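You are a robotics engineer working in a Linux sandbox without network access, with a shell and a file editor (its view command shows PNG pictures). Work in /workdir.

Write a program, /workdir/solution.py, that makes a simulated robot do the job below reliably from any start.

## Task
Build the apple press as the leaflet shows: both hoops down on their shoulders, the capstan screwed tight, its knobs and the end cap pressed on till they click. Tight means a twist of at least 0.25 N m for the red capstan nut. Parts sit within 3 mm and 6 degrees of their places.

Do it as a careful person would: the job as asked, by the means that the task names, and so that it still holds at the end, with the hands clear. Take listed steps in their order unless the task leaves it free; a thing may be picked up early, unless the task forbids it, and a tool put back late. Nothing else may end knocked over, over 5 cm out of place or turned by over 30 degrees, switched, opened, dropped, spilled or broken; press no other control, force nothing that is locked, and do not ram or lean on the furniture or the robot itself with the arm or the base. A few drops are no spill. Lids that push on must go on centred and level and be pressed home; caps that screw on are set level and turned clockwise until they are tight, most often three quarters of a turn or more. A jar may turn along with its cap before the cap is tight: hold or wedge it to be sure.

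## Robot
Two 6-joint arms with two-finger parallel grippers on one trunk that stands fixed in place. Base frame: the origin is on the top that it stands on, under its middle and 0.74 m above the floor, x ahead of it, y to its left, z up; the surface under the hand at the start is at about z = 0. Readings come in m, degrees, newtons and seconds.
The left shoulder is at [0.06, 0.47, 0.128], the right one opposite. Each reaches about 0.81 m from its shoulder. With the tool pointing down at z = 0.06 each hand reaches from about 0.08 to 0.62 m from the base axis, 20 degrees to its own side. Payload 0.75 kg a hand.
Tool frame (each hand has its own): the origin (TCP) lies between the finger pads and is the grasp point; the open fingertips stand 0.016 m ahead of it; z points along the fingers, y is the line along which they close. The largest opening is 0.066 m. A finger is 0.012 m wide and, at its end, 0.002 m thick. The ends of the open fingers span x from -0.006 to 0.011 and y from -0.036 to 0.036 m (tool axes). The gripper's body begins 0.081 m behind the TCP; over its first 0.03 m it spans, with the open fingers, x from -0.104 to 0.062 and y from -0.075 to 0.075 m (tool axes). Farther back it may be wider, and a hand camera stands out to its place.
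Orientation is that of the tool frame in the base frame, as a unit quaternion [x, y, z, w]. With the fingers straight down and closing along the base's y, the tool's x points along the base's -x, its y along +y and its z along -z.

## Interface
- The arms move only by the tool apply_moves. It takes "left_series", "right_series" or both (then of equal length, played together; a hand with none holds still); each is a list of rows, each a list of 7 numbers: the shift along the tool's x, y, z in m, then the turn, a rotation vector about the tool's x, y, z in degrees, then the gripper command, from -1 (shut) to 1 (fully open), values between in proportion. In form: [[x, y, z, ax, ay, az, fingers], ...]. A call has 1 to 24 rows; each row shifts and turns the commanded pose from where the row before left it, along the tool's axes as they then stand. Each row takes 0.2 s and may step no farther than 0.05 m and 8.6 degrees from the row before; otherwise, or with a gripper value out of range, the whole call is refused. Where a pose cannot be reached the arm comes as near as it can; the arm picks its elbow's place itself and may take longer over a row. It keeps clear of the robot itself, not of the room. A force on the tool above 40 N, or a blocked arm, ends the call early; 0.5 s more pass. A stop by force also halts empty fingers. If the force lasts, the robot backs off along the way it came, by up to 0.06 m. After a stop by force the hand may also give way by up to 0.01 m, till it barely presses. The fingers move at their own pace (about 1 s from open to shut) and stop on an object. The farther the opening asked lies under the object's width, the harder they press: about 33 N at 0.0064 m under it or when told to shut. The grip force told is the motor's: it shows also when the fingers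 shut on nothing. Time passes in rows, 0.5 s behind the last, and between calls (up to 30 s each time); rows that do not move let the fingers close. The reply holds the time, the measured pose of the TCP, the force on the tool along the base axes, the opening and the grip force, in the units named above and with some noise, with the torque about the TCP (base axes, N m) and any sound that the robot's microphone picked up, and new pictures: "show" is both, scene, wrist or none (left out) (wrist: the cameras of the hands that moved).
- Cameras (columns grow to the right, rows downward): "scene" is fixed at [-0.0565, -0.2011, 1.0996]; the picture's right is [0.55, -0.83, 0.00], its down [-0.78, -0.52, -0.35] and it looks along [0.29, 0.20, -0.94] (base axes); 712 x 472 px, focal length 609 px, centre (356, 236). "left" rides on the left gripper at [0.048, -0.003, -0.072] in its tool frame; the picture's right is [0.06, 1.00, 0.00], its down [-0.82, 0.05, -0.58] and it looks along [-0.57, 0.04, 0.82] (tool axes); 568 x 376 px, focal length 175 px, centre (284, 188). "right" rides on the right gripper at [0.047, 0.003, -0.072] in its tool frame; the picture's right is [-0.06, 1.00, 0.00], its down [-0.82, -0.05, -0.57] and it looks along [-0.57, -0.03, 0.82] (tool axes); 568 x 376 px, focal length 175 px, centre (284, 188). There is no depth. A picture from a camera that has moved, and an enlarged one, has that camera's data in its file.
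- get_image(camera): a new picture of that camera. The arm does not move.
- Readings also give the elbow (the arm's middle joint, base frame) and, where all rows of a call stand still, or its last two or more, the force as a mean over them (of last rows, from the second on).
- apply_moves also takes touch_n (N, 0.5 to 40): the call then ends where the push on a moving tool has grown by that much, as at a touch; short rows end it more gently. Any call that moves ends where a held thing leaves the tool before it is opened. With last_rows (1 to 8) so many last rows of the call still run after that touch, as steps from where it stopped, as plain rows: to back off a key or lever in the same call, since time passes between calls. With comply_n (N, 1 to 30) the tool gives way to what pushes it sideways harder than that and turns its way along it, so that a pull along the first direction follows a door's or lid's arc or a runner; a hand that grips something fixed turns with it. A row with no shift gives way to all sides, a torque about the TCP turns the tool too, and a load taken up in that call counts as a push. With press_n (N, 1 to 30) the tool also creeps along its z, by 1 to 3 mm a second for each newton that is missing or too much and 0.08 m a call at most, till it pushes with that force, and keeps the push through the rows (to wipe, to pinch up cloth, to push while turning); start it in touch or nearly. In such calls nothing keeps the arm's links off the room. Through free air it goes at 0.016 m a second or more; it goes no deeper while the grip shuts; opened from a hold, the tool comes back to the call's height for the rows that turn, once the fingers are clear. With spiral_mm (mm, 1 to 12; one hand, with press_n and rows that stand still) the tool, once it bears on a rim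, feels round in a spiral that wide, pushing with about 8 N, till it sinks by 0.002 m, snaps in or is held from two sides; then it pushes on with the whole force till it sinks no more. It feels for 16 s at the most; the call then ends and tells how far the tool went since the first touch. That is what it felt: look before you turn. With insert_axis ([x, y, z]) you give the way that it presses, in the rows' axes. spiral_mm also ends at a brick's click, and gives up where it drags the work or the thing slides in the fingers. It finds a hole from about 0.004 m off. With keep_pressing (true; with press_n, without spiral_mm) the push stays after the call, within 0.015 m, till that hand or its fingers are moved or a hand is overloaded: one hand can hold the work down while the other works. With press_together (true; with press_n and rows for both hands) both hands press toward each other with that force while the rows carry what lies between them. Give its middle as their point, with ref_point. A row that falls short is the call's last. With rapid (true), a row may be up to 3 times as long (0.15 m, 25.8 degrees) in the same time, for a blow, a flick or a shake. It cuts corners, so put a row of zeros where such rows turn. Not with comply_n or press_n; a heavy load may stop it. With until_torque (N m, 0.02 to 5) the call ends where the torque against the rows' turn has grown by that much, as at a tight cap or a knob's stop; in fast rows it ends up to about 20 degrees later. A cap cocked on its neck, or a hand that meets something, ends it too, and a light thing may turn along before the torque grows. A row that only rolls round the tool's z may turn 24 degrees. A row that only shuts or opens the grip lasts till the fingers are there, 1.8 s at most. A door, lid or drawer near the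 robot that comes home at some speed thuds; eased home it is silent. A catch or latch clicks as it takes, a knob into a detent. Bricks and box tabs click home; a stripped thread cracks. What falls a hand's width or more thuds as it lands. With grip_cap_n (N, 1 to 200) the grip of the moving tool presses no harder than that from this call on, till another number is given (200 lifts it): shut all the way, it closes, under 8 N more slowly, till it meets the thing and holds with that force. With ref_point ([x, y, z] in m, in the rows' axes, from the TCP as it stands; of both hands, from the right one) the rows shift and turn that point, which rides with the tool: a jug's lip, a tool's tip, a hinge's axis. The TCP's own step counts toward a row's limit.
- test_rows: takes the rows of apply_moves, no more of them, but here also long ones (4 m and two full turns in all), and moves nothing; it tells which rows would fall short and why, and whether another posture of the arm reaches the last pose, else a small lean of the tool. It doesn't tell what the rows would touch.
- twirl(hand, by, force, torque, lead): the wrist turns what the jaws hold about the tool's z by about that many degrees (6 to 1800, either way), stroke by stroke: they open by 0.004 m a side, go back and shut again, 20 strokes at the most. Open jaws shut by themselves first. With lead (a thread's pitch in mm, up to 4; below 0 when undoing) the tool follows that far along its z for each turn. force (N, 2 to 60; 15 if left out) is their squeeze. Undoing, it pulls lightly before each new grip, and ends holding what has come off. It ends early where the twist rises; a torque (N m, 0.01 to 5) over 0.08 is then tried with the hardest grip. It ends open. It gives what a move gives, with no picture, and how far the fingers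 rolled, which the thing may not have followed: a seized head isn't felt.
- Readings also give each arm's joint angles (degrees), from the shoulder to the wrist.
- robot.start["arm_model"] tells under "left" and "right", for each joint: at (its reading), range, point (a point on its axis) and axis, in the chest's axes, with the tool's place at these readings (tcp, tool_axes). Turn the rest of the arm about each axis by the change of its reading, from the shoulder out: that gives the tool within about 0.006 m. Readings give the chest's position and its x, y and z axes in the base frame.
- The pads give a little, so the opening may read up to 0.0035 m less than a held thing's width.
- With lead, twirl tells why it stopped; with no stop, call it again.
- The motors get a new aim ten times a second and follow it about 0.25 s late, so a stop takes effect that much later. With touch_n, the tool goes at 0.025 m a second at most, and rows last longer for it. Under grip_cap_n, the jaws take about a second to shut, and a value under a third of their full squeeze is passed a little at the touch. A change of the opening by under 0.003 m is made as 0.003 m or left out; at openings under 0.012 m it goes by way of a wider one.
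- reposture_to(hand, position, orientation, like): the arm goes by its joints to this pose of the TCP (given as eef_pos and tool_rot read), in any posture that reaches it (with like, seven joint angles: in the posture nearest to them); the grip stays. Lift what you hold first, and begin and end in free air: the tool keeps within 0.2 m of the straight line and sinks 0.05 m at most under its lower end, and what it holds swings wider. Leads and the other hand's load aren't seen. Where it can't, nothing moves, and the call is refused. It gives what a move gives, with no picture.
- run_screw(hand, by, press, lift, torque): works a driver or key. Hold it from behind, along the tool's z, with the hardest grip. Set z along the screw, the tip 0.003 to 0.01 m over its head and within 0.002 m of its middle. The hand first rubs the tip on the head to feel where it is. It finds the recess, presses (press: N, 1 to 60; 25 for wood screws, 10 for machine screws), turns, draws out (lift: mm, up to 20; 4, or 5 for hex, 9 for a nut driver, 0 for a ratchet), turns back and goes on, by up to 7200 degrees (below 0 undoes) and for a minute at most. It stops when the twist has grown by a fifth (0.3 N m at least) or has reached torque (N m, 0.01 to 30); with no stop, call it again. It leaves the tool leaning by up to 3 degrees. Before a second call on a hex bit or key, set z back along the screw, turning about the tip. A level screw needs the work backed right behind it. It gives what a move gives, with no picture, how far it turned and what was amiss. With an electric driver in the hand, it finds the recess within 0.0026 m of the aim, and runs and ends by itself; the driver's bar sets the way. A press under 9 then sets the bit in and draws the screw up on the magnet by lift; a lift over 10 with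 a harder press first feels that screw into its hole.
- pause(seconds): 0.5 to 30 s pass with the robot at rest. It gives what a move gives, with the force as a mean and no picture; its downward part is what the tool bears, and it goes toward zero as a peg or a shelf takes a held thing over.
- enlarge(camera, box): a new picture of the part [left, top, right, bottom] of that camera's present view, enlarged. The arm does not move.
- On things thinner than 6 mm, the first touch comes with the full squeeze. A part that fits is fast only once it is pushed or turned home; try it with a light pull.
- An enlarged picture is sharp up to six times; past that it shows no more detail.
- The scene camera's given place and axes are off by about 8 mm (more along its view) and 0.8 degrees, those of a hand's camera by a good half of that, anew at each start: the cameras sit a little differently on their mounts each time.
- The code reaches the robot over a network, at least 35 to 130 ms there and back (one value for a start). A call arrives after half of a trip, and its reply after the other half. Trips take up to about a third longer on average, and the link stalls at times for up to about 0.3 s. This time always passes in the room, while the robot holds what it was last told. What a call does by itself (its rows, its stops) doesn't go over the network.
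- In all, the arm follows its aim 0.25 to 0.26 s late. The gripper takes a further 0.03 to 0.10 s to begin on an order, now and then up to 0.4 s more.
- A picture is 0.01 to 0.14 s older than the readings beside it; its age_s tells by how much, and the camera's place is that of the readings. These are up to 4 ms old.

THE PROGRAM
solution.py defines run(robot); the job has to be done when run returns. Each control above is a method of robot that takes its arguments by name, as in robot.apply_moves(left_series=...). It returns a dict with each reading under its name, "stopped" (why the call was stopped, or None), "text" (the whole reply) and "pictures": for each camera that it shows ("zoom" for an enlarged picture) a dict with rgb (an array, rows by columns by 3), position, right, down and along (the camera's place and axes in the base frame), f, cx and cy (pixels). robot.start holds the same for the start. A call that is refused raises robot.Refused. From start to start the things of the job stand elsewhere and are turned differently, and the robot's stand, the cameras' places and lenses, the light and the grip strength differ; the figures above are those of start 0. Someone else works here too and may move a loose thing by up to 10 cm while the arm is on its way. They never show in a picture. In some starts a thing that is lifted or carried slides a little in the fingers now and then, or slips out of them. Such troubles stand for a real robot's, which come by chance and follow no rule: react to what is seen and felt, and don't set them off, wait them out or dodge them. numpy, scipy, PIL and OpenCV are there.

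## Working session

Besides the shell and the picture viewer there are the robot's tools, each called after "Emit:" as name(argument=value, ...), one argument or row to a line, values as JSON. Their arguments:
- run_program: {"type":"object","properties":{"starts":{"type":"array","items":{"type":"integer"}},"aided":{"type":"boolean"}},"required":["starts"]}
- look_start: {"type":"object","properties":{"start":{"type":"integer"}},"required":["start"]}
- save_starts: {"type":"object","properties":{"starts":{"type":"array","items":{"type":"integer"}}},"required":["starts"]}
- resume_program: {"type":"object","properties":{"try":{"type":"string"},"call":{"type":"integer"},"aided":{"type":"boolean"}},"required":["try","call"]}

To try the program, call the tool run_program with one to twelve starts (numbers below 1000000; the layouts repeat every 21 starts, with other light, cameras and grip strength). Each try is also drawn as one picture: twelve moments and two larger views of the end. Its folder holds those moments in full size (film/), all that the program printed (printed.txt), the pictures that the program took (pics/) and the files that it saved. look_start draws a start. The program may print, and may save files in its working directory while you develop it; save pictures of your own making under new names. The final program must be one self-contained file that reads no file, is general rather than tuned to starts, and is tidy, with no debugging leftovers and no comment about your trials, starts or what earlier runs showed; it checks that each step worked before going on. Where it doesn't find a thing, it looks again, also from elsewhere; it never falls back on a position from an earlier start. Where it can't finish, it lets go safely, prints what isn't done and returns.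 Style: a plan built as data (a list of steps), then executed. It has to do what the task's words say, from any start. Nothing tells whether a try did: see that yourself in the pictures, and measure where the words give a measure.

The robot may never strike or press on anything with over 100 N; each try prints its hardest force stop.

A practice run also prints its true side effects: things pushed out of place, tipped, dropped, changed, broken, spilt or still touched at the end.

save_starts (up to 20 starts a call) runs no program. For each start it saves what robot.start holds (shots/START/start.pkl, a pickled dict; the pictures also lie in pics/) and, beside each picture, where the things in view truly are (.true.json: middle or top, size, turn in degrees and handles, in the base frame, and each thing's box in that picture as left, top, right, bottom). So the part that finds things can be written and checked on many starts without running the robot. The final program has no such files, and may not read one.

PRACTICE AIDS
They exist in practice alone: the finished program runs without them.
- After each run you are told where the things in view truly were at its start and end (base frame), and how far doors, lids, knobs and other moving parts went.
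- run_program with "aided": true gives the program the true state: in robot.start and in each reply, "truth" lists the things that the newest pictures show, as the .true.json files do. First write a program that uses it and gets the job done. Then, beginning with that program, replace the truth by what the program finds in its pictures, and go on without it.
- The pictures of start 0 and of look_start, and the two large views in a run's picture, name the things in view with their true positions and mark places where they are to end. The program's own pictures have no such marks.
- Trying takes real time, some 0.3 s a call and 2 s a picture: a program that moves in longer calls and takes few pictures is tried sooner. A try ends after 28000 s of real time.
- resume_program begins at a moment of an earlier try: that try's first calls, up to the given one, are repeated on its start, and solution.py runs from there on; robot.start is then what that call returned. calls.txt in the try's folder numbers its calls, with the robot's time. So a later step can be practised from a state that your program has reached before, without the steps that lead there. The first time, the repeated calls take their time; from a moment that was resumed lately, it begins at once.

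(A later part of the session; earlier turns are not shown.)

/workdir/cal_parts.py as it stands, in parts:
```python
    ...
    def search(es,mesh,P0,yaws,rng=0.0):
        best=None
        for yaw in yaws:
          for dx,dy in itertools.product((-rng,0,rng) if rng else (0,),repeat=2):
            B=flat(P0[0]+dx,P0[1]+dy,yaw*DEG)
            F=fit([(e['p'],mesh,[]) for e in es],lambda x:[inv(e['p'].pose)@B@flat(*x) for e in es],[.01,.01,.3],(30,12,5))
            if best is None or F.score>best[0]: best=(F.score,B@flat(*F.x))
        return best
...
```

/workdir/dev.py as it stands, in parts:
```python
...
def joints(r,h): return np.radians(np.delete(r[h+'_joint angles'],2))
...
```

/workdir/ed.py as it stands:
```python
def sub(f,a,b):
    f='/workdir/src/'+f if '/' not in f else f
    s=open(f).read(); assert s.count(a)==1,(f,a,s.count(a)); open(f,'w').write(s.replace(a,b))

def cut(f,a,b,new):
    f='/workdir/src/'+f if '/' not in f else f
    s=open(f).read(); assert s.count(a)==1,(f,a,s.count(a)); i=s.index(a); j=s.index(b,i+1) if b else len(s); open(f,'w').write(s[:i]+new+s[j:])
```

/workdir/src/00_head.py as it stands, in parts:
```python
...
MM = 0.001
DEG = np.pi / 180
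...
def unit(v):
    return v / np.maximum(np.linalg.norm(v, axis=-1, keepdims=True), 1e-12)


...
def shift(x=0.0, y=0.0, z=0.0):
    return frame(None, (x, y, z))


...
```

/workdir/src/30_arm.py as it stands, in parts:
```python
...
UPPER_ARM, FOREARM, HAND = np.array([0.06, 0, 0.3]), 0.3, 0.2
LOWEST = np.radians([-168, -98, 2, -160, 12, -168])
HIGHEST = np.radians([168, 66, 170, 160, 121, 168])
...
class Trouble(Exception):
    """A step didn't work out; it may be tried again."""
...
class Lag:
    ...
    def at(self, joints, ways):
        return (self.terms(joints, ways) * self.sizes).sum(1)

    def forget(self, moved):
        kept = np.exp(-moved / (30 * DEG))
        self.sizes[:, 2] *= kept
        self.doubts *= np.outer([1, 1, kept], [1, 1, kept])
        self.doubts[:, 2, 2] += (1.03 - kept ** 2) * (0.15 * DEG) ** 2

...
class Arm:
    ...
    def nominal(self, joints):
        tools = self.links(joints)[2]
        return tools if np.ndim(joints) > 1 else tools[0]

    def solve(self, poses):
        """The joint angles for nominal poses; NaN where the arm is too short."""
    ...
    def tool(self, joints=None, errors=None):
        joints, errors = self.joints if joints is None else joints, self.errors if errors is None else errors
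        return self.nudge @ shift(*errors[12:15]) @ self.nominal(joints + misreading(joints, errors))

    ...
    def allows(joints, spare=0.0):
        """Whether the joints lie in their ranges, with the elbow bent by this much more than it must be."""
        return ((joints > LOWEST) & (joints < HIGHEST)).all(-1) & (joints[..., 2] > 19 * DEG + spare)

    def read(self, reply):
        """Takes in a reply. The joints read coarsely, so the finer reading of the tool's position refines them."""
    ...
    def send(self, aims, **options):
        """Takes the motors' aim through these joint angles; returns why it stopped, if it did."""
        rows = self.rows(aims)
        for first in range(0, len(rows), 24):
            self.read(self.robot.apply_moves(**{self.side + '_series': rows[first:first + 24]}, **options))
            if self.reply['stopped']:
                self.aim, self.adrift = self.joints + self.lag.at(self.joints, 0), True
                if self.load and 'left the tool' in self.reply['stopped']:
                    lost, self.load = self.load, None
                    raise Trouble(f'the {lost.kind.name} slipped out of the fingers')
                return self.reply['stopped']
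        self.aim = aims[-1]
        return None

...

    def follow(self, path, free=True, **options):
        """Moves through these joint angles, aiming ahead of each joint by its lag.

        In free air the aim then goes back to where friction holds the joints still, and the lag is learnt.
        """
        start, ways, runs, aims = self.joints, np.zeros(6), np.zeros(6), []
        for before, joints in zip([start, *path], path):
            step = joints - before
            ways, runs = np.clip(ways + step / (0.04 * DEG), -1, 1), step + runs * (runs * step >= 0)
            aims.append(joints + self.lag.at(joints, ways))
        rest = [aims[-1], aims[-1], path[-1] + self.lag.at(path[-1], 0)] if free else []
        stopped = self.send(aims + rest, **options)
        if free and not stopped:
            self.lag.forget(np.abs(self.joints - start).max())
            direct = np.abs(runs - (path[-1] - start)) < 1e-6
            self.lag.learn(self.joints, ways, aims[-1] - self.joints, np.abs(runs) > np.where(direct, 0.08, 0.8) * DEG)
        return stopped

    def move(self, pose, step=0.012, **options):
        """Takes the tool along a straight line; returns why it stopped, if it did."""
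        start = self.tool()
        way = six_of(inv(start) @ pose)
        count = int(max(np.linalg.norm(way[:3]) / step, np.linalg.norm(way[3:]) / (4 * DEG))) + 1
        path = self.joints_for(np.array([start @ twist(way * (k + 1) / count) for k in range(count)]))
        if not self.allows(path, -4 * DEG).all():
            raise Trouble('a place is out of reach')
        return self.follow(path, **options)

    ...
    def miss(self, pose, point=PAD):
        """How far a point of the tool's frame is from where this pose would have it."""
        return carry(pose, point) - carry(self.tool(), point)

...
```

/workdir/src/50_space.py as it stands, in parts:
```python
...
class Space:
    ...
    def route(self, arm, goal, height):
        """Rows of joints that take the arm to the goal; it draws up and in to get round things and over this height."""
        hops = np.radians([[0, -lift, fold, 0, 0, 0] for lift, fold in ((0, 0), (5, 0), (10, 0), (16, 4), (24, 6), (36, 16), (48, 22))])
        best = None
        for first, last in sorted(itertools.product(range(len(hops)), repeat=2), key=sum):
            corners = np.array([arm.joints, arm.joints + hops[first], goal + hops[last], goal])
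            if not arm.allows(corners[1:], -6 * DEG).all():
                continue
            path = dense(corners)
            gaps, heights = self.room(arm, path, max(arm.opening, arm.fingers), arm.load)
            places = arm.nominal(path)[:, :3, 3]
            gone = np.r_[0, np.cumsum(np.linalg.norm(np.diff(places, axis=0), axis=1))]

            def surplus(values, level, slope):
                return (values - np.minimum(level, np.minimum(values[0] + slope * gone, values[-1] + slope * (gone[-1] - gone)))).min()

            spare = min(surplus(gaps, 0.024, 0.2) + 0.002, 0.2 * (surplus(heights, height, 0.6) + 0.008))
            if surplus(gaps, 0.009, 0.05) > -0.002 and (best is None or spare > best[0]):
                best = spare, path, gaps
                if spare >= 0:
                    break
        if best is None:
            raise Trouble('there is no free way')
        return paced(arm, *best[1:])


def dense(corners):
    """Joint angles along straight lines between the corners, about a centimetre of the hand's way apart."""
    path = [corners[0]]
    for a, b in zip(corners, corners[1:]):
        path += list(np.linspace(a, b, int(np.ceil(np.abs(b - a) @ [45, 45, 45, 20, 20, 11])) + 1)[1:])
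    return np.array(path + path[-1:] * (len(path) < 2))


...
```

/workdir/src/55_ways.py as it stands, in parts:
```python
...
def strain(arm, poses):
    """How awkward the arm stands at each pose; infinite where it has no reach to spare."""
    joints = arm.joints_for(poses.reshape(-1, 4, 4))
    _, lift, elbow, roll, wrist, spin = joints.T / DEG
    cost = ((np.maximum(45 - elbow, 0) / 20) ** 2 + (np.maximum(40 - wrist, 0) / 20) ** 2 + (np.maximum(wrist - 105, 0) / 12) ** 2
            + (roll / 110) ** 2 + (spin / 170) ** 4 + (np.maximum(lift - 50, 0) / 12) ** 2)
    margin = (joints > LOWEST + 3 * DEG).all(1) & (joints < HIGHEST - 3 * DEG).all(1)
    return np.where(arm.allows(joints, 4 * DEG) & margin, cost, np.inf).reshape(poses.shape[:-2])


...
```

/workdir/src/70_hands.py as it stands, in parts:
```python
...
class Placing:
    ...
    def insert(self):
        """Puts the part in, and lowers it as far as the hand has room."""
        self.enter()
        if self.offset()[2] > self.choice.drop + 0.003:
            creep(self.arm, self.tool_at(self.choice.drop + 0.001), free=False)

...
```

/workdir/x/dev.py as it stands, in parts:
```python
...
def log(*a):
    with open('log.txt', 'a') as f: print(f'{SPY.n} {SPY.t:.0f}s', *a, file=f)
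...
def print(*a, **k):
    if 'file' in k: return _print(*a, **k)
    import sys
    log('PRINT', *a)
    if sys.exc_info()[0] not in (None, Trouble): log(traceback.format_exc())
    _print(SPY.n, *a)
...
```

View /workdir/pics/m.png

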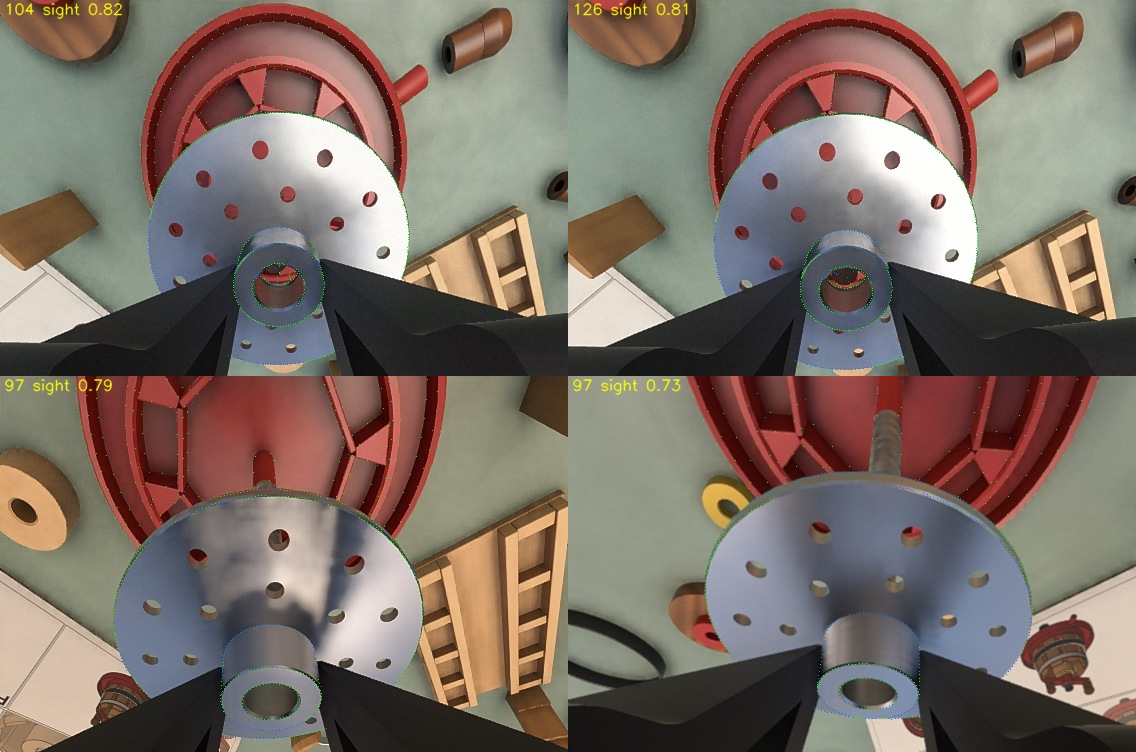

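```bash
cd /workdir && cat > st_off.py <<'EOF'
import sys,glob,re,numpy as np,collections
np.set_printoptions(precision=1,suppress=True,linewidth=200)
D=collections.defaultdict(list)
for f in sorted(glob.glob(f'runs/{sys.argv[1]}_start*/log.txt')):
    for l in open(f):
        m=re.search(r'TAKE (\w+) (.*?) \[.*tool z \[(.*?)\]',l)
        if m: kind=m[2]; lean=np.degrees(np.arccos(min(1,-float(m[3].split()[2]))))
        m=re.search(r'feel_in True \[(.*?)\]',l)
        if m: o=np.array(m[1].split(),float); D[kind].append((np.hypot(*o[:2]),lean,re.search(r'start(\d+)',f)[1]))
for k,v in D.items():
    if k!='stave': print(k,' '.join(f'{s}:{a:.1f}@{b:.0f}' for a,b,s in v))
    else: print(k,np.percentile([a for a,_,_ in v],[50,90,100]))
EOF
python3 st_off.py 032; for s in 3 6; do n=$(grep "feel_in False" runs/032_start$s/log.txt | tail -3 | head -1 | cut -d' ' -f1); echo $s; awk -v a=$((n-12)) -v b=$((n+30)) '$1>=a && $1<=b' runs/032_start$s/log.txt | grep "line_up\|feel_in\|insert\|sight" | cut -c1-130 | head -16; done
```

```text
drain plate 0:1.3@11 1:0.4@11 10:1.0@11 11:0.4@30 2:0.6@30 3:0.8@11 4:0.4@20 5:0.5@0 6:3.1@0 7:1.5@11 9:0.7@30
stave [0.8 1.4 1.9]
press plate 1:1.6@11 10:0.8@40 11:1.2@20 2:0.6@30 3:0.8@20 4:0.5@20 5:1.6@30 6:1.1@0 9:1.0@30
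block 1:1.3@11 1:1.4@30 10:0.8@11 10:1.2@30 11:1.5@20 11:1.4@20 2:1.0@11 2:1.3@30 3:0.6@11 3:0.3@30 4:0.5@20 4:0.3@11 5:0.8@11 5:1.6@11 6:1.3@11 6:1.7@11 9:0.6@11 9:0.6@11
washer 1:0.1@11 10:0.3@11 11:0.5@30 2:0.3@30 3:1.6@20 4:0.3@11 5:0.6@20 6:0.8@0 9:0.4@30
capstan 1:1.1@11 10:0.8@30 11:1.0@20 2:0.7@30 3:1.0@20 4:0.5@20 5:0.7@30 6:0.9@11 9:1.1@30
knob 10:1.3@37 10:1.5@27 2:1.2@27 2:0.6@27 3:1.3@37 3:0.9@27 4:0.6@37 4:1.8@27 5:0.5@37 5:0.4@27 6:0.6@37 6:0.5@8
end cap 10:1.7@11 2:0.6@30 4:2.0@20 5:1.7@30 6:1.0@0
3
825 1491s sight capstan 0.44 tool moved [-1.34  0.06  3.55] [0.18 0.51 0.01] thing [ 1.34 -0.06] -0.3
826 1493s line_up None [-1.1  -0.24 27.7 ] tilt [-0.05 -0.04  0.16] drop 0.0 (0, 0, 0)
827 1493s sight capstan 0.49 tool moved [-0.58 -0.65 -0.63] [ 0.36 -0.01  0.  ] thing [0.15 0.16] 0.1
830 1498s line_up None [-0.22 -0.34 18.02] tilt [0.18 0.13 0.01] drop 0.0 (0, 0, 0)
832 1504s feel_in False [-0.61  1.2  14.34] tilt [-0.15  0.21 -0.35] drop 0.0 (0, 0, 0)
834 1506s sight capstan 0.45 tool moved [-0.54  0.14  0.5 ] [ 0.4   0.03 -0.02] thing [ 0.13 -0.04] 0.0
838 1511s line_up None [ 0.12  0.09 22.46] tilt [ 0.17 -0.26 -0.05] drop 0.0 (0, 0, 0)
840 1518s feel_in False [-0.34  0.32 13.58] tilt [-0.27  0.1  -0.34] drop 0.0 (0, 0, 0)
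843 1522s sight capstan 0.44 tool moved [-0.41  0.27  3.26] [ 0.1   0.51 -0.  ] thing [ 0.41 -0.27] -0.1
844 1523s line_up None [-0.34  0.26 27.28] tilt [0.06 0.04 0.06] drop 0.0 (0, 0, 0)
845 1523s sight capstan 0.47 tool moved [-0.8  -0.85 -0.03] [ 0.55 -0.1   0.  ] thing [0.2  0.21] 0.1
849 1529s line_up None [-0.08  1.29 17.75] tilt [ 0.12 -0.25  0.27] drop 0.0 (0, 0, 0)
851 1535s feel_in True [-0.06  0.87 12.54] tilt [-0.1  -0.1  -0.13] drop 0.0 (0, 0, 0)
852 1537s insert None [0.2  0.27 1.33] tilt [ 0.4  -0.05 -0.15] drop 0.0 (0, 0, 0)
855 1540s sight pan 0.55 tool moved [-0.   -0.3   0.92] [0.77 0.33 0.02] thing [0.   0.14] 0.0
858 1548s sight pan 0.49 tool moved [ 0.98  0.25 -1.87] [0.12 0.37 0.34] thing [-0.42 -0.47] -2.0
6
727 1358s sight capstan 0.61 tool moved [-0.73  0.4  -0.39] [-0.73  0.51 -0.11] thing [ 0.73 -0.4 ] 0.5
728 1360s line_up None [ 1.    0.07 28.05] tilt [ 0.1  -0.   -0.06] drop 0.0 (0, 0, 0)
729 1360s sight capstan 0.63 tool moved [-0.05  0.26 -0.22] [-0.27  0.1  -0.02] thing [ 0.01 -0.07] 0.0
732 1364s line_up None [ 0.17 -0.25 20.76] tilt [ 0.16  0.04 -0.34] drop 0.0 (0, 0, 0)
734 1371s feel_in False [ 0.03  0.47 13.58] tilt [ 0.26 -0.07 -0.04] drop 0.0 (0, 0, 0)
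736 1372s sight capstan 0.62 tool moved [-0.06  0.01  0.01] [-0.26 -0.04 -0.01] thing [ 0.02 -0.  ] 0.1
740 1378s line_up None [-0.3  -0.81 22.97] tilt [ 0.05  0.07 -0.42] drop 0.0 (0, 0, 0)
742 1384s feel_in False [ 0.85  1.13 13.53] tilt [ 0.31 -0.07  0.06] drop 0.0 (0, 0, 0)
745 1388s sight capstan 0.61 tool moved [-0.34  0.21 -0.43] [-0.99  0.62 -0.01] thing [ 0.34 -0.21] -0.0
747 1391s line_up None [-0.73  0.11 27.05] tilt [ 0.08  0.05 -0.01] drop 0.0 (0, 0, 0)
748 1391s sight capstan 0.64 tool moved [-0.08  0.11  0.  ] [-0.29  0.   -0.02] thing [ 0.02 -0.03] 0.1
749 1393s line_up None [-0.52  0.27 20.21] tilt [ 0.04 -0.17  0.08] drop 0.0 (0, 0, 0)
751 1399s feel_in False [ 0.93  0.72 13.62] tilt [ 0.35 -0.17 -0.19] drop 0.0 (0, 0, 0)
753 1401s sight capstan 0.62 tool moved [-0.02  0.11 -0.17] [-0.05 -0.02 -0.  ] thing [ 0.01 -0.03] -0.0
756 1405s line_up None [-0.51  0.24 20.25] tilt [ 0.14 -0.17  0.12] drop 0.0 (0, 0, 0)
758 1411s feel_in True [ 0.55  0.22 13.18] tilt [ 0.4  -0.19 -0.08] drop 0.0 (0, 0, 0)
```

```bash
cd /workdir && for a in "6 472" "11 117" "11 249"; do set -- $a; awk -v a=$(($2-4)) -v b=$(($2+1)) '$1>=a && $1<=b' runs/032_start$1/log.txt | grep -v "miss\|=====" | cut -c1-260; awk -v a=$2 -v b=$(($2+40)) '$1>=a && $1<=b' runs/032_start$1/log.txt | grep "review" | head -1 | cut -c1-200; echo; done; ls runs/032_start6; sed -n 1,5p runs/032_start6/calls.txt | cut -c1-200
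```

```text
468 826s   apply l n=9 {'touch_n': 20} p=[336.4  94.6  34.6] F=[-0.8  0.5 -0.2] T=[0.09 0.01 0.01] o=61.4 
469 828s   apply l n=4 {'touch_n': 20} p=[336.1  93.7  34.7] F=[ 0.9 -2.4 -0.2] T=[0.06 0.02 0.04] o=61.4 
470 829s   apply l n=4 {'touch_n': 20} p=[334.3  96.1  33.6] F=[-0.3 -1.3 -0.4] T=[0.07 0.02 0.03] o=61.4 
471 830s   apply l n=1  p=[334.8  96.7  33.5] F=[-0.37  0.3  -0.15] T=[-0.07 -0.05 -0.1 ] o=46.1 
472 832s   apply l n=9  p=[335.7  97.4  68.4] F=[ 1.1 -1.2 -3.1] T=[-0.03  0.03  0.09] o=15.8 stopped in row 9 (left hand): the held thing left the tool; the commanded pose is now the measured one
472 832s PRINT lower block: the block slipped out of the fingers
473 834s   apply l n=1  p=[335.7  97.   68.5] F=[ 0.15 -0.85 -0.43] T=[0.08 0.04 0.03] o=24.8 
494 840s review: lost [] new [('block', 0.82, [327.0, 110.0, 14.0])] moved [0. 0. 0. 0. 3. 0.] missing []

113 177s   apply r n=5  p=[158.3 -43.2 116.8] F=[ 0.6 -0.3 -1.2] T=[0.04 0.   0.05] o=25.4 
114 179s   apply r n=9 {'touch_n': 20} p=[166.8 -31.8  92.6] F=[ 0.1 -0.5  0. ] T=[0.08 0.02 0.03] o=25.4 
115 181s   apply r n=4 {'touch_n': 20} p=[165.6 -31.2  92.9] F=[0.  0.6 0.1] T=[-0.05  0.01 -0.08] o=25.4 
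116 182s   apply r n=1  p=[165.8 -31.3  93. ] F=[ 0.45  0.69 -0.11] T=[ 0.04  0.04 -0.01] o=9.9 
117 184s   apply r n=9  p=[165.5 -32.5 126.6] F=[ 0.3  0.4 -2.9] T=[ 0.06 -0.04  0.01] o=0.0 stopped in row 8 (right hand): the held thing left the tool; the commanded pose is now the measured one
117 184s PRINT stave 1: the stave slipped out of the fingers
118 185s   apply r n=1  p=[165.2 -33.  126.4] F=[-0.48 -1.56 -1.07] T=[ 0.07 -0.03  0.  ] o=9.9 
140 192s review: lost [('knob', [102.0, -48.0, 11.0]), ('knob', [60.0, 75.0, 11.0]), ('stave', [103.0, 14.0, 49.0])] new [('knob', 0.85, [67.0, -115.0, 11.0]), ('stave', 0.8, [94.0, 71.0, 16.0]), ('st

245 385s sight stave 0.44 tool moved [ 0.29  0.21 -1.35] [ 0.12  0.08 -0.02] thing [-0.28 -0.2 ] 0.1
246 387s   apply l n=5  p=[ 36.6 329.4 119.5] F=[ 0.2  0.5 -1.4] T=[-0.01 -0.01 -0.02] o=24.8 
247 390s   apply l n=9 {'touch_n': 20} p=[ 42.5 337.   95.1] F=[ 0.4  0.4 -1.7] T=[-0.04 -0.03  0.  ] o=24.8 
248 391s   apply l n=1  p=[ 42.2 337.   95.1] F=[-0.16 -0.27 -0.48] T=[-0.07  0.01 -0.03] o=9.9 
249 392s   apply l n=8  p=[ 41.6 338.2 130.3] F=[ 0.6  1.1 -2.7] T=[-0.1   0.    0.04] o=0.0 stopped in row 6 (left hand): the held thing left the tool; the commanded pose is now the measured one
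249 392s PRINT stave 5: the stave slipped out of the fingers
250 393s   apply l n=1  p=[ 41.5 338.2 130.5] F=[-0.7  -0.04 -0.65] T=[ 0.07 -0.03  0.05] o=9.9 
271 398s review: lost [] new [('stave', 0.6, [46.0, 347.0, 49.0])] moved [2. 0. 0. 0. 0. 0. 0. 0. 0. 2. 3. 7. 0.] missing []

calls.txt
dbg
film
film.png
kp.txt
log.txt
pics
printed.txt
solution.py
state_0090.pkl
state_0145.pkl
state_0199.pkl
state_0226.pkl
state_0245.pkl
state_0265.pkl
state_0288.pkl
state_0313.pkl
state_0337.pkl
state_0366.pkl
state_0389.pkl
state_0412.pkl
state_0438.pkl
state_0461.pkl
state_0472.pkl
state_0515.pkl
state_0537.pkl
state_0564.pkl
state_0711.pkl
state_0772.pkl
state_0810.pkl
state_0844.pkl
1 0.8 s reposture_to
2 6.2 s apply_moves
3 7.2 s apply_moves
4 8.0 s reposture_to
5 11.4 s apply_moves
```

```bash
cd /workdir && python3 - <<'EOF'
import pickle
s=pickle.load(open('shots/0/start.pkl','rb'))
m=s['arm_model']['left']
print(type(m), m.keys() if isinstance(m,dict) else len(m))
for j in (m['joints'] if 'joints' in m else m): print(j['range'] if isinstance(j,dict) else j)
EOF
cat t_ways.py; cat t_rev.py; ls shots | tr '\n' ' '; ls runs | tail -40 | tr '\n' ' '; df -h /workdir | tail -1
```

```text
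<class 'dict'> dict_keys(['at', 'range', 'point', 'axis', 'slides', 'tcp', 'tool_axes'])
at
range
point
axis
slides
tcp
tool_axes
from cal import *
import json,sys
class Rb:
    def __init__(s,st): s.start=st
def truth_things(s):
    T=json.load(open(f'shots/{s}/pics/000_scene.true.json')); T=T if isinstance(T,list) else T['things']
    names={'black':BLACK_HOOP,'brass':WASHER,'capstan':CAPSTAN,'beech':BLOCK,'silver':SILVER_HOOP,'drain':DRAIN,'wooden':PRESS_PLATE}
    out=[]
    for t in T:
        P=flat(*t['centre'][:2],(t['yaw']+90)*DEG,t['foot_top_z'][0])
        if 'pan' in t['name']: pan=Thing(PAN,P@shift(.0105))
        elif 'stave' in t['name']: out.append(Thing(STAVE,P@shift(-.0095) if t['tilt']<5 else P@STAVE.rests[1]))
        else: out+=[Thing(k,P) for n,k in names.items() if n in t['name']]
    x,y=pan.pose[:2,3]
    return pan,[Thing(STAND,np.eye(4)),Thing(LEAFLET,flat(x+.215,y-.02))],out
def make(s):
    cell=Cell(Rb(pickle.load(open(f'shots/{s}/start.pkl','rb')))); cell.pan,cell.fixed,cell.loose=truth_things(s); return cell
def lean_of(g): return np.arctan2(g.pose[2,0],-g.pose[2,2])/DEG
def do(cell,kind,seat,tag):
    print(tag,end=':')
    for hop in range(4):
        parts=[t for t in cell.loose if t.kind is kind]
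        if not parts: print('none',end=' | '); return
        t0=time.time(); J=Journey(cell.things(),cell.arms,parts,seat); p=J.first_pick()
        if p.cost==np.inf: print('FAIL',J.direct.min(),end=' | '); cell.loose.remove(parts[0]); break
        a,g=p.hold; cell.loose.remove(p.thing); J.ways=Ways(cell.things()); put=J.ways.put(a,seat,kind,g); cost=put.cost+g.penalty
        stop=J.stop(a,g,cell.bench) if cost>RELAY+J.direct.min() else Choice()
        print(f'{a.side[0]}{lean_of(g):.0f}w{g.width*1000:.0f} c{p.cost:.1f}'+(f' d{put.drop*1000:.0f}' if put.drop else ''),end='')
        if cost<stop.cost+RELAY: print(end=' | '); break
        if stop.seat is None: print('NOSTOP',end=' | '); break
        cell.loose.append(Thing(kind,stop.seat.poses[0])); print(f' >{(stop.seat.poses[0][:2,3]*1000).round()} {time.time()-t0:.0f}s> ',end='')
    cell.built.append(Thing(kind,seat.base.pose@seat.poses[0]))
if __name__=='__main__':
  for s in map(int,sys.argv[1:]):
    cell=make(s); t0=time.time(); pan=cell.pan; print(s,pan.pose[:2,3],end=' ')
    st=lambda k,z,d: do(cell,k,on_axis(z,SPINDLE_TOP,d)(cell,k),k.name)
    st(DRAIN,25,90)
    for k in range(8):
        seat=hardest_pocket(cell,STAVE); do(cell,STAVE,seat,'%d'%(wrap(yaw_of(pan.pose@seat.poses[0]))/DEG))
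    do(cell,BLACK_HOOP,Seat(pan,shift(z=.09)@BLACK_HOOP.twins,.082,0.02),'black'); cell.built[-1].pose[2,3]=.0553
    do(cell,SILVER_HOOP,Seat(pan,shift(z=.0973)@SILVER_HOOP.twins,.075,0.025),'silver')
    st(PRESS_PLATE,43,80); st(BLOCK,71,60); st(BLOCK,99,30); st(WASHER,127,30)
    print('%.0f s'%(time.time()-t0),flush=True)
from off import *
import sys
# overhead + first inventory for the given starts of a run
run0=sys.argv[1]
for s in map(int,sys.argv[2:]):
    run=f'{run0}_start{s}'; c=state(run,min(int(f[-8:-4]) for f in glob.glob(f'runs/{run}/state_*.pkl'))); old=c.fixed[1:]
    n=[int(l.split()[0]) for l in open(f'runs/{run}/log.txt',errors='ignore') if 'review' in l][0]
    p=overhead(run,n,c); c.loose=[]; c.fixed=c.fixed[:1]; t0=time.time()
    c.find_fixed(p); c.review(p)
    print(s,'%.0fs'%(time.time()-t0),'pan',c.pan.pose[:2,3],[(t.kind.name,round(float(t.rating),2),(t.pose[:2,3]-c.pan.pose[:2,3]).round(3).tolist(),round(yaw_of(t.pose)/DEG)) for t in c.fixed[1:]],'old',[(t.pose[:2,3]-c.pan.pose[:2,3]).round(3).tolist() for t in old if t.kind is LEAFLET],
      'missing',[k.name for k in c.missing()],'low',[(t.kind.name,round(float(t.rating),2)) for t in c.loose if t.rating<.58],flush=True)
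0 1 10 11 12 13 14 15 16 17 18 19 2 3 4 5 6 7 8 9 013_start5 014_start0 015_start0 016_start1 017_start0 017_start5 018_start0 019_start0 020_start0 020_start2 020_start3 020_start5 021_start0 021_start1 021_start2 021_start5 021_start6 021_start9 022_start0 023_start0 024_start0 025_start0 026_start0 027_start0 028_start0 029_start0 030_start0 031_start0 032_start0 032_start1 032_start10 032_start11 032_start2 032_start3 032_start4 032_start5 032_start6 032_start7 032_start8 032_start9 /dev/vda        252G  5.0G   77G   7% /
```

```bash
cd /workdir && python3 - <<'EOF'
import pickle
s=pickle.load(open('shots/0/start.pkl','rb'))
print(s['arm_model']['left']['range'])
EOF
cp -r src old/src_032b; python3 - <<'EOF'
from ed import *
f='src/30_arm.py'
sub(f,"LOWEST = np.radians([-168, -98, 2, -160, 12, -168])","LOWEST = np.radians([-168, -98, 19, -160, 12, -168])")
sub(f,'''        """Whether the joints lie in their ranges, with the elbow bent by this much more than it must be."""
        return ((joints > LOWEST) & (joints < HIGHEST)).all(-1) & (joints[..., 2] > 19 * DEG + spare)''',
'''        """Whether the joints lie in their ranges with this much to spare."""
        return ((joints > LOWEST + spare) & (joints < HIGHEST - spare)).all(-1)''')
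cut(f,'            if self.reply[\'stopped\']:\n','    def follow(','''            stopped = self.reply['stopped']
            if stopped or 'out of reach' in self.reply['text']:
                self.aim, self.adrift = self.joints + self.lag.at(self.joints, 0), True
                if not stopped:
                    raise Trouble('a place is out of reach')
                if self.load and 'left the tool' in stopped:
                    lost, self.load = self.load, None
                    raise Trouble(f'the {lost.kind.name} slipped out of the fingers')
                return stopped
        self.aim = aims[-1]
        return None

    def anchor(self):
        """Gives the motors a known aim again: where the arm stands or, if it is stretched, a little nearer."""
        self.lag.forget(np.pi)
        pose = self.nominal(self.joints + self.lag.at(self.joints, 0))
        aims = self.solve(np.array([shift(*nearer * unit(self.shoulder - pose[:3, 3])) @ pose for nearer in np.arange(0, 6 * MM, MM)]))
        aim = np.clip(aims[np.argmax(aims[:, 2] > LOWEST[2])], LOWEST - 3 * DEG, HIGHEST + 3 * DEG)
        pose = self.nominal(aim)
        try:
            self.read(self.robot.reposture_to(hand=self.side, position=pose[:3, 3].tolist(), like=np.insert(aim / DEG, 2, 0).tolist(),
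                                              orientation=Rotation.from_matrix(pose[:3, :3]).as_quat().tolist()))
        except self.robot.Refused:
            return
        self.aim, self.adrift = aim, bool(self.reply['stopped'])

''')
sub(f,'''        start, ways, runs, aims = self.joints, np.zeros(6), np.zeros(6), []
''','''        if free:
            if self.adrift:
                self.anchor()
            self.lag.forget(np.abs(path[-1] - self.joints).max())
        start, ways, runs, aims = self.joints, np.zeros(6), np.zeros(6), []
''')
sub(f,'''            self.lag.forget(np.abs(self.joints - start).max())
''','')
sub(f,'''np.abs(runs) > np.where(direct, 0.08, 0.8) * DEG)
''','''np.abs(runs) > np.where(direct, 0.08, 0.8) * DEG)
            self.adrift = np.linalg.norm(self.miss(self.tool(path[-1]))) > 0.004
''')
sub(f,'''        if not self.allows(path, -4 * DEG).all():
''','''        if not self.allows(path, -4 * DEG).all() or np.abs(np.diff([self.joints, *path], axis=0)).max() > 25 * DEG:
''')
f='src/50_space.py'
sub(f,'''            corners = np.array([arm.joints, arm.joints + hops[first], goal + hops[last], goal])
            if not arm.allows(corners[1:], -6 * DEG).all():
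                continue
            path = dense(corners)
''','''            path = dense([arm.joints, *np.clip([arm.joints + hops[first], goal + hops[last]], LOWEST, HIGHEST), goal])
''')
sub(f,'''        best = None
        for first, last''','''        if not arm.allows(goal, -3 * DEG):
            raise Trouble('a place is out of reach')
        best = None
        for first, last''')
f='src/55_ways.py'
sub(f,'''    cost = ((np.maximum(45 - elbow, 0) / 20) ** 2 +''','''    cost = ((np.maximum(50 - elbow, 0) / 16) ** 2 +''')
sub(f,'''    margin = (joints > LOWEST + 3 * DEG).all(1) & (joints < HIGHEST - 3 * DEG).all(1)
    return np.where(arm.allows(joints, 4 * DEG) & margin, cost, np.inf).reshape(poses.shape[:-2])''',
'''    return np.where(arm.allows(joints, 3 * DEG) & (elbow > 28), cost, np.inf).reshape(poses.shape[:-2])''')
EOF
cat ed.py
```

```text
[[-175.0, 175.0], [-104.0, 70.0], [0.0, 0.0], [2.0, 178.0], [-175.0, 175.0], [-105.0, 126.0], [-175.0, 175.0]]
def sub(f,a,b):
    f='/workdir/src/'+f if '/' not in f else f
    s=open(f).read(); assert s.count(a)==1,(f,a,s.count(a)); open(f,'w').write(s.replace(a,b))

def cut(f,a,b,new):
    f='/workdir/src/'+f if '/' not in f else f
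    s=open(f).read(); assert s.count(a)==1,(f,a,s.count(a)); i=s.index(a); j=s.index(b,i+1) if b else len(s); open(f,'w').write(s[:i]+new+s[j:])
```

```bash
cd /workdir && cat > st_sight.py <<'EOF'
import sys,glob,re,numpy as np,collections
np.set_printoptions(precision=2,suppress=True,linewidth=200)
D=collections.defaultdict(list)
for f in sorted(glob.glob(f'runs/{sys.argv[1]}_start*/log.txt')):
    L=open(f).read().split('\n'); fresh=False; kind=''
    for i,l in enumerate(L):
        m=re.search(r'TAKE (\w+) (.*?) \[',l)
        if m: kind=m[2]
        m=re.search(r'apply . n=(\d+)  p',l)
        if m and int(m[1])>=14 and int(m[1])!=22: fresh=True
        m=re.search(r'sight (.*?) ([\d.]+) tool moved \[(.*?)\] \[(.*?)\] thing \[(.*?)\]',l)
        if m:
            if m[1] in('pan','capstan'): D[(m[1],'exam' if 'examine' in L[i+1] else 'held',fresh,kind)].append([float(m[2]),*map(float,m[3].split()),*map(float,m[4].split())])
            fresh=False
for k,v in sorted(D.items()):
    v=np.array(v)
    if len(v)>4: print(k,len(v),'score %.2f min %.2f'%(v[:,0].mean(),v[:,0].min()),'rms',np.sqrt((v[:,1:]**2).mean(0)))
EOF
python3 st_sight.py 032
```

```text
('capstan', 'held', False, 'knob') 19 score 0.56 min 0.44 rms [0.43 0.31 0.83 0.33 0.22 0.02]
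('capstan', 'held', True, 'capstan') 9 score 0.58 min 0.55 rms [0.4  0.56 2.44 0.73 0.45 0.  ]
('capstan', 'held', True, 'knob') 12 score 0.54 min 0.42 rms [1.12 1.16 1.24 0.4  0.75 0.21]
('pan', 'exam', False, 'black hoop') 9 score 0.67 min 0.58 rms [0.27 0.13 0.37 0.06 0.15 0.02]
('pan', 'exam', False, 'block') 18 score 0.55 min 0.44 rms [0.55 0.75 0.39 0.49 0.41 0.04]
('pan', 'exam', False, 'capstan') 86 score 0.63 min 0.22 rms [0.73 0.77 0.95 0.29 0.27 0.05]
('pan', 'exam', False, 'drain plate') 11 score 0.70 min 0.65 rms [0.33 0.33 0.56 0.32 0.23 0.01]
('pan', 'exam', False, 'end cap') 50 score 0.58 min 0.23 rms [0.62 1.26 2.43 0.27 0.45 0.15]
('pan', 'exam', False, 'knob') 14 score 0.62 min 0.31 rms [0.79 1.07 1.44 0.41 0.58 0.14]
('pan', 'exam', False, 'press plate') 9 score 0.52 min 0.43 rms [0.56 0.42 0.55 0.49 0.38 0.04]
('pan', 'exam', False, 'silver hoop') 9 score 0.63 min 0.56 rms [0.56 0.4  0.31 0.2  0.31 0.06]
('pan', 'exam', False, 'stave') 87 score 0.70 min 0.62 rms [0.21 0.2  0.28 0.09 0.09 0.02]
('pan', 'exam', False, 'washer') 9 score 0.66 min 0.59 rms [0.23 0.27 0.32 0.16 0.11 0.05]
('pan', 'exam', True, 'capstan') 82 score 0.62 min 0.14 rms [0.83 0.75 0.87 0.3  0.33 0.06]
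('pan', 'exam', True, 'end cap') 12 score 0.44 min 0.25 rms [0.74 1.09 1.58 0.2  0.39 0.05]
('pan', 'exam', True, 'knob') 14 score 0.54 min 0.25 rms [0.98 0.93 1.66 0.35 0.41 0.13]
('pan', 'held', False, 'black hoop') 29 score 0.70 min 0.58 rms [0.32 0.25 0.5  0.08 0.07 0.02]
('pan', 'held', False, 'block') 18 score 0.61 min 0.54 rms [0.52 0.44 0.37 0.17 0.13 0.05]
('pan', 'held', False, 'capstan') 9 score 0.68 min 0.59 rms [0.24 0.31 0.22 0.12 0.13 0.03]
('pan', 'held', False, 'drain plate') 19 score 0.77 min 0.65 rms [0.42 0.51 0.34 0.28 0.21 0.01]
('pan', 'held', False, 'end cap') 9 score 0.61 min 0.52 rms [0.17 0.16 0.58 0.07 0.19 0.01]
('pan', 'held', False, 'press plate') 19 score 0.64 min 0.57 rms [0.26 0.37 0.27 0.2  0.11 0.04]
('pan', 'held', False, 'silver hoop') 29 score 0.63 min 0.55 rms [0.6  0.56 0.46 0.19 0.26 0.04]
('pan', 'held', False, 'stave') 99 score 0.69 min 0.57 rms [0.29 0.32 0.44 0.1  0.13 0.02]
('pan', 'held', False, 'washer') 9 score 0.61 min 0.54 rms [0.11 0.16 0.18 0.15 0.09 0.03]
('pan', 'held', True, 'black hoop') 7 score 0.68 min 0.63 rms [0.49 0.4  0.42 0.18 0.23 0.04]
('pan', 'held', True, 'block') 18 score 0.62 min 0.53 rms [0.56 0.81 0.59 0.46 0.49 0.05]
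('pan', 'held', True, 'capstan') 9 score 0.69 min 0.64 rms [0.61 0.5  0.59 0.21 0.29 0.05]
('pan', 'held', True, 'drain plate') 12 score 0.74 min 0.65 rms [0.61 0.68 0.87 0.32 0.26 0.02]
('pan', 'held', True, 'end cap') 5 score 0.61 min 0.58 rms [0.37 0.83 0.9  0.16 0.34 0.19]
('pan', 'held', True, 'press plate') 9 score 0.63 min 0.56 rms [1.14 0.66 0.4  0.34 0.28 0.05]
('pan', 'held', True, 'silver hoop') 7 score 0.63 min 0.59 rms [1.15 0.63 0.41 0.4  0.56 0.07]
('pan', 'held', True, 'stave') 82 score 0.69 min 0.55 rms [0.37 0.57 0.98 0.3  0.29 0.05]
('pan', 'held', True, 'washer') 9 score 0.59 min 0.55 rms [0.9  0.6  0.54 0.35 0.21 0.04]
```

```bash
cd /workdir && for s in 0 1 2 3 4 5 6 7 8 9 10 11; do echo "== $s"; grep "review: lost \[(" runs/032_start$s/log.txt | cut -c1-220 | sed 's/\.0//g' | head -4; done
```

```text
== 0
159 303s review: lost [('stave', [438, 371, 49])] new [] moved [2. 2.] missing ['stave']
203 388s review: lost [('stave', [495, 291, 49]), ('silver hoop', [601, 282, 6])] new [] moved [3.] missing ['silver hoop', 'stave']
205 391s review: lost [('stave', [443, 226, 49])] new [] moved [1. 1.] missing ['silver hoop', 'stave', 'stave']
227 436s review: lost [('stave', [269, 173, 37])] new [('stave', 0.89, [443, 228, 49]), ('stave', 0.88, [495, 292, 49])] moved [3.] missing ['silver hoop']
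== 1
== 2
184 316s review: lost [('stave', [221, 501, 49])] new [('stave', 0.55, [231, 499, 49])] moved [] missing []
== 3
== 4
== 5
== 6
== 7
== 8
96 139s review: lost [('stave', [81, 229, 49])] new [] moved [0. 1. 1. 0.] missing ['drain plate', 'stave', 'stave']
98 142s review: lost [('stave', [36, 141, 49])] new [] moved [3. 2. 1. 1. 3.] missing ['drain plate', 'stave', 'stave']
121 202s review: lost [('knob', [190, -241, 11])] new [] moved [1. 1. 2.] missing ['stave', 'stave', 'knob']
131 229s review: lost [('press plate', [331, -241, 14]), ('knob', [504, 96, 11])] new [('knob', 0.59, [190, -240, 11])] moved [1. 1.] missing ['press plate', 'stave', 'stave']
== 9
86 126s review: lost [('drain plate', [171, -115, 9])] new [('drain plate', 0.75, [225, -165, 9])] moved [] missing []
== 10
== 11
140 192s review: lost [('knob', [102, -48, 11]), ('knob', [60, 75, 11]), ('stave', [103, 14, 49])] new [('knob', 0.85, [67, -115, 11]), ('stave', 0.8, [94, 71, 16]), ('stave', 0.67, [96, -
332 520s review: lost [('knob', [67, -115, 11])] new [] moved [2. 5. 3.] missing ['knob']
375 610s review: lost [('stave', [93, 3, 15])] new [('stave', 0.65, [98, -13, 10]), ('knob', 0.54, [69, -116, 11])] moved [3.] missing []
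377 614s review: lost [('knob', [42, 49, 11])] new [] moved [1. 1.] missing ['knob']
```

```bash
cd /workdir && for s in 10 6; do n=$(grep "feel_in True" runs/032_start$s/log.txt | tail -1 | cut -d' ' -f1); echo "== $s"; awk -v a=$((n-1)) -v b=$((n+30)) '$1>=a && $1<=b' runs/032_start$s/log.txt | grep -v "miss\|sight" | cut -c1-150 | head -22; done
```

```text
== 10
782 1435s   apply l n=2  p=[421.4  63.5 191.4] F=[ 8.6 -9.7  2.9] T=[ 0.01  0.09 -0.01] o=19.7 
783 1440s   apply l n=22  p=[420.1  65.5 190.2] F=[-1.7  1.9 -2. ] T=[-0.02 -0.07  0.06] o=19.7 
783 1440s feel_in True [0.97 1.38 8.82] tilt [ 0.18 -0.07  0.26] drop 0.0 (0, 0, 0)
784 1441s   apply l n=2 {'touch_n': 20} p=[421.4  65.  190.1] F=[ 5.9 -6.   6.4] T=[0.15 0.07 0.07] o=19.7 
784 1441s insert None [ 1.45 -0.02  8.62] tilt [-0.52 -0.11 -0.09] drop 0.0 (0, 0, 0)
785 1442s   apply l n=1  p=[421.8  64.1 184.4] F=[ 6.61 -6.88  3.5 ] T=[ 0.08  0.   -0.03] o=29.6 
786 1444s   apply l n=8  p=[420.4  65.1 226. ] F=[-1.5  3.8 -0.7] T=[-0.09  0.01  0.01] o=29.6 
787 1444s examine end cap 0.70 moved [0.09 0.22 0.55][-0.31 -0.68  0.42] at [ -0.14   0.19 160.55][ 0.07 -0.78 60.42]
788 1449s   apply l n=20  p=[416.1  63.1 241.5] F=[ 2.2 -2.7  0.8] T=[-0.07 -0.03  0.  ] o=5.4 
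789 1449s examine end cap 0.63 moved [-0.92 -0.95  1.61][-1.11 -0.4  -0.09] at [  0.36  -1.27 161.61][-0.79 -0.94 59.91]
790 1451s   apply l n=7  p=[419.5  56.9 206.3] F=[-1.3  2.3 -1.8] T=[-0.07 -0.02  0.06] o=5.4 
791 1453s   apply l n=4  p=[419.2  56.8 206.7] F=[-4.3  4.9 -1.9] T=[-0.04 -0.05 -0.02] o=5.4 
792 1454s   apply l n=4  p=[419.3  55.7 207.7] F=[ 2.2 -3.3  1.6] T=[ 0.11  0.03 -0.03] o=5.4 
793 1456s   apply l n=4  p=[418.9  56.  207.2] F=[-0.8  0.3 -1. ] T=[ 0.   -0.02 -0.04] o=5.4 
794 1457s   apply l n=3 {'touch_n': 20} p=[418.8  56.  201. ] F=[ 5.3 -8.1  4.4] T=[0.04 0.05 0.08] o=5.4 
795 1459s   apply l n=6  p=[418.5  56.4 200.6] F=[-2.15  3.13 10.3 ] T=[ 0.05  0.08 -0.02] o=5.4 
796 1461s   apply l n=6  p=[418.3  56.7 200.3] F=[-0.86  1.37 13.99] T=[0.1  0.11 0.  ] o=5.4 
797 1462s   apply l n=6  p=[418.6  56.1 199.5] F=[-0.57  0.48 15.67] T=[ 0.08  0.14 -0.02] o=5.4 heard: snap
798 1464s   apply l n=4  p=[418.7  56.6 200.2] F=[-1.06  1.54 -0.58] T=[-0.04  0.01 -0.01] o=5.4 
799 1466s   apply l n=9  p=[415.7  64.4 245.3] F=[-5.2  6.1 -3.6] T=[-0.04  0.    0.  ] o=5.4 
799 1466s ===== end cap done
799 1466s PRINT BUILT
== 6
826 1543s   apply r n=3  p=[260.9 -34.2 189.5] F=[3.5 6.4 1.6] T=[-0.03  0.05 -0.03] o=20.0 
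827 1548s   apply r n=22  p=[261.2 -33.5 183.8] F=[-3.9 -5.2 -2.6] T=[ 0.03 -0.03 -0.05] o=20.0 
827 1548s feel_in True [-0.06  0.96  6.62] tilt [-0.    0.09  0.06] drop 0.0 (0, 0, 0)
828 1549s   apply r n=2 {'touch_n': 20} p=[260.9 -33.4 181.9] F=[2.7 7.4 4.1] T=[-0.01  0.08 -0.07] o=20.0 
828 1549s insert None [-0.23  1.25  4.66] tilt [ 0.42 -0.26  0.08] drop 0.0 (0, 0, 0)
829 1550s   apply r n=1  p=[261.5 -34.7 181.8] F=[2.01 4.83 1.94] T=[ 0.06  0.01 -0.07] o=29.9 
830 1552s   apply r n=9  p=[265.9 -32.7 226.7] F=[1.9 4.2 2.2] T=[-0.04 -0.01  0.03] o=29.9 
831 1552s examine end cap 0.84 moved [0.08 0.83 0.82][-0.4  -0.45  0.05] at [ -0.14   0.83 160.82][-0.33 -0.5  15.05]
832 1556s   apply r n=11  p=[258.  -31.6 239.3] F=[1.2 2.3 1.3] T=[ 0.    0.05 -0.04] o=5.8 
833 1556s examine end cap 0.73 moved [0.16 1.22 0.86][-0.22 -0.61  0.1 ] at [ -0.17   1.22 160.86][-0.13 -0.64 15.1 ]
834 1558s   apply r n=7  p=[257.8 -31.7 202.9] F=[-0.7 -0.7 -0.4] T=[ 0.07 -0.02  0.02] o=5.8 
835 1559s   apply r n=4  p=[256.3 -31.5 200.6] F=[-1.1 -3.6 -2.4] T=[ 0.05 -0.01  0.01] o=5.8 
836 1560s   apply r n=4  p=[256.9 -29.1 203. ] F=[1.6 3.5 0.1] T=[-0.05  0.04  0.01] o=5.8 
837 1562s   apply r n=4  p=[256.7 -31.1 201.8] F=[0.2 0.7 0.2] T=[-0.1  -0.03 -0.01] o=5.8 
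838 1563s   apply r n=2 {'touch_n': 20} p=[257.2 -30.3 196.3] F=[2.  7.2 4.2] T=[-0.09 -0.03 -0.07] o=5.8 
839 1565s   apply r n=6  p=[257.2 -30.6 196.1] F=[-0.05 -0.92 10.49] T=[-0.07  0.01  0.05] o=5.8 
840 1566s   apply r n=6  p=[257.5 -30.6 195.8] F=[ 1.78  2.89 16.67] T=[-0.17  0.13  0.04] o=5.8 
841 1568s   apply r n=6  p=[257.5 -30.9 195.7] F=[ 0.1  -0.43 16.99] T=[-0.1   0.12  0.  ] o=5.8 
842 1570s   apply r n=6  p=[257.5 -30.9 195. ] F=[ 1.01  2.78 21.72] T=[-0.16  0.15  0.03] o=5.8 heard: snap
843 1571s   apply r n=4  p=[257.3 -30.5 195.2] F=[0.59 1.65 0.95] T=[ 0.02 -0.01 -0.02] o=5.8 
844 1574s   apply r n=9  p=[256.4 -31.8 242.3] F=[ 0.4 -2.2 -1.3] T=[ 0.    0.   -0.01] o=5.8 
844 1574s ===== end cap done
```

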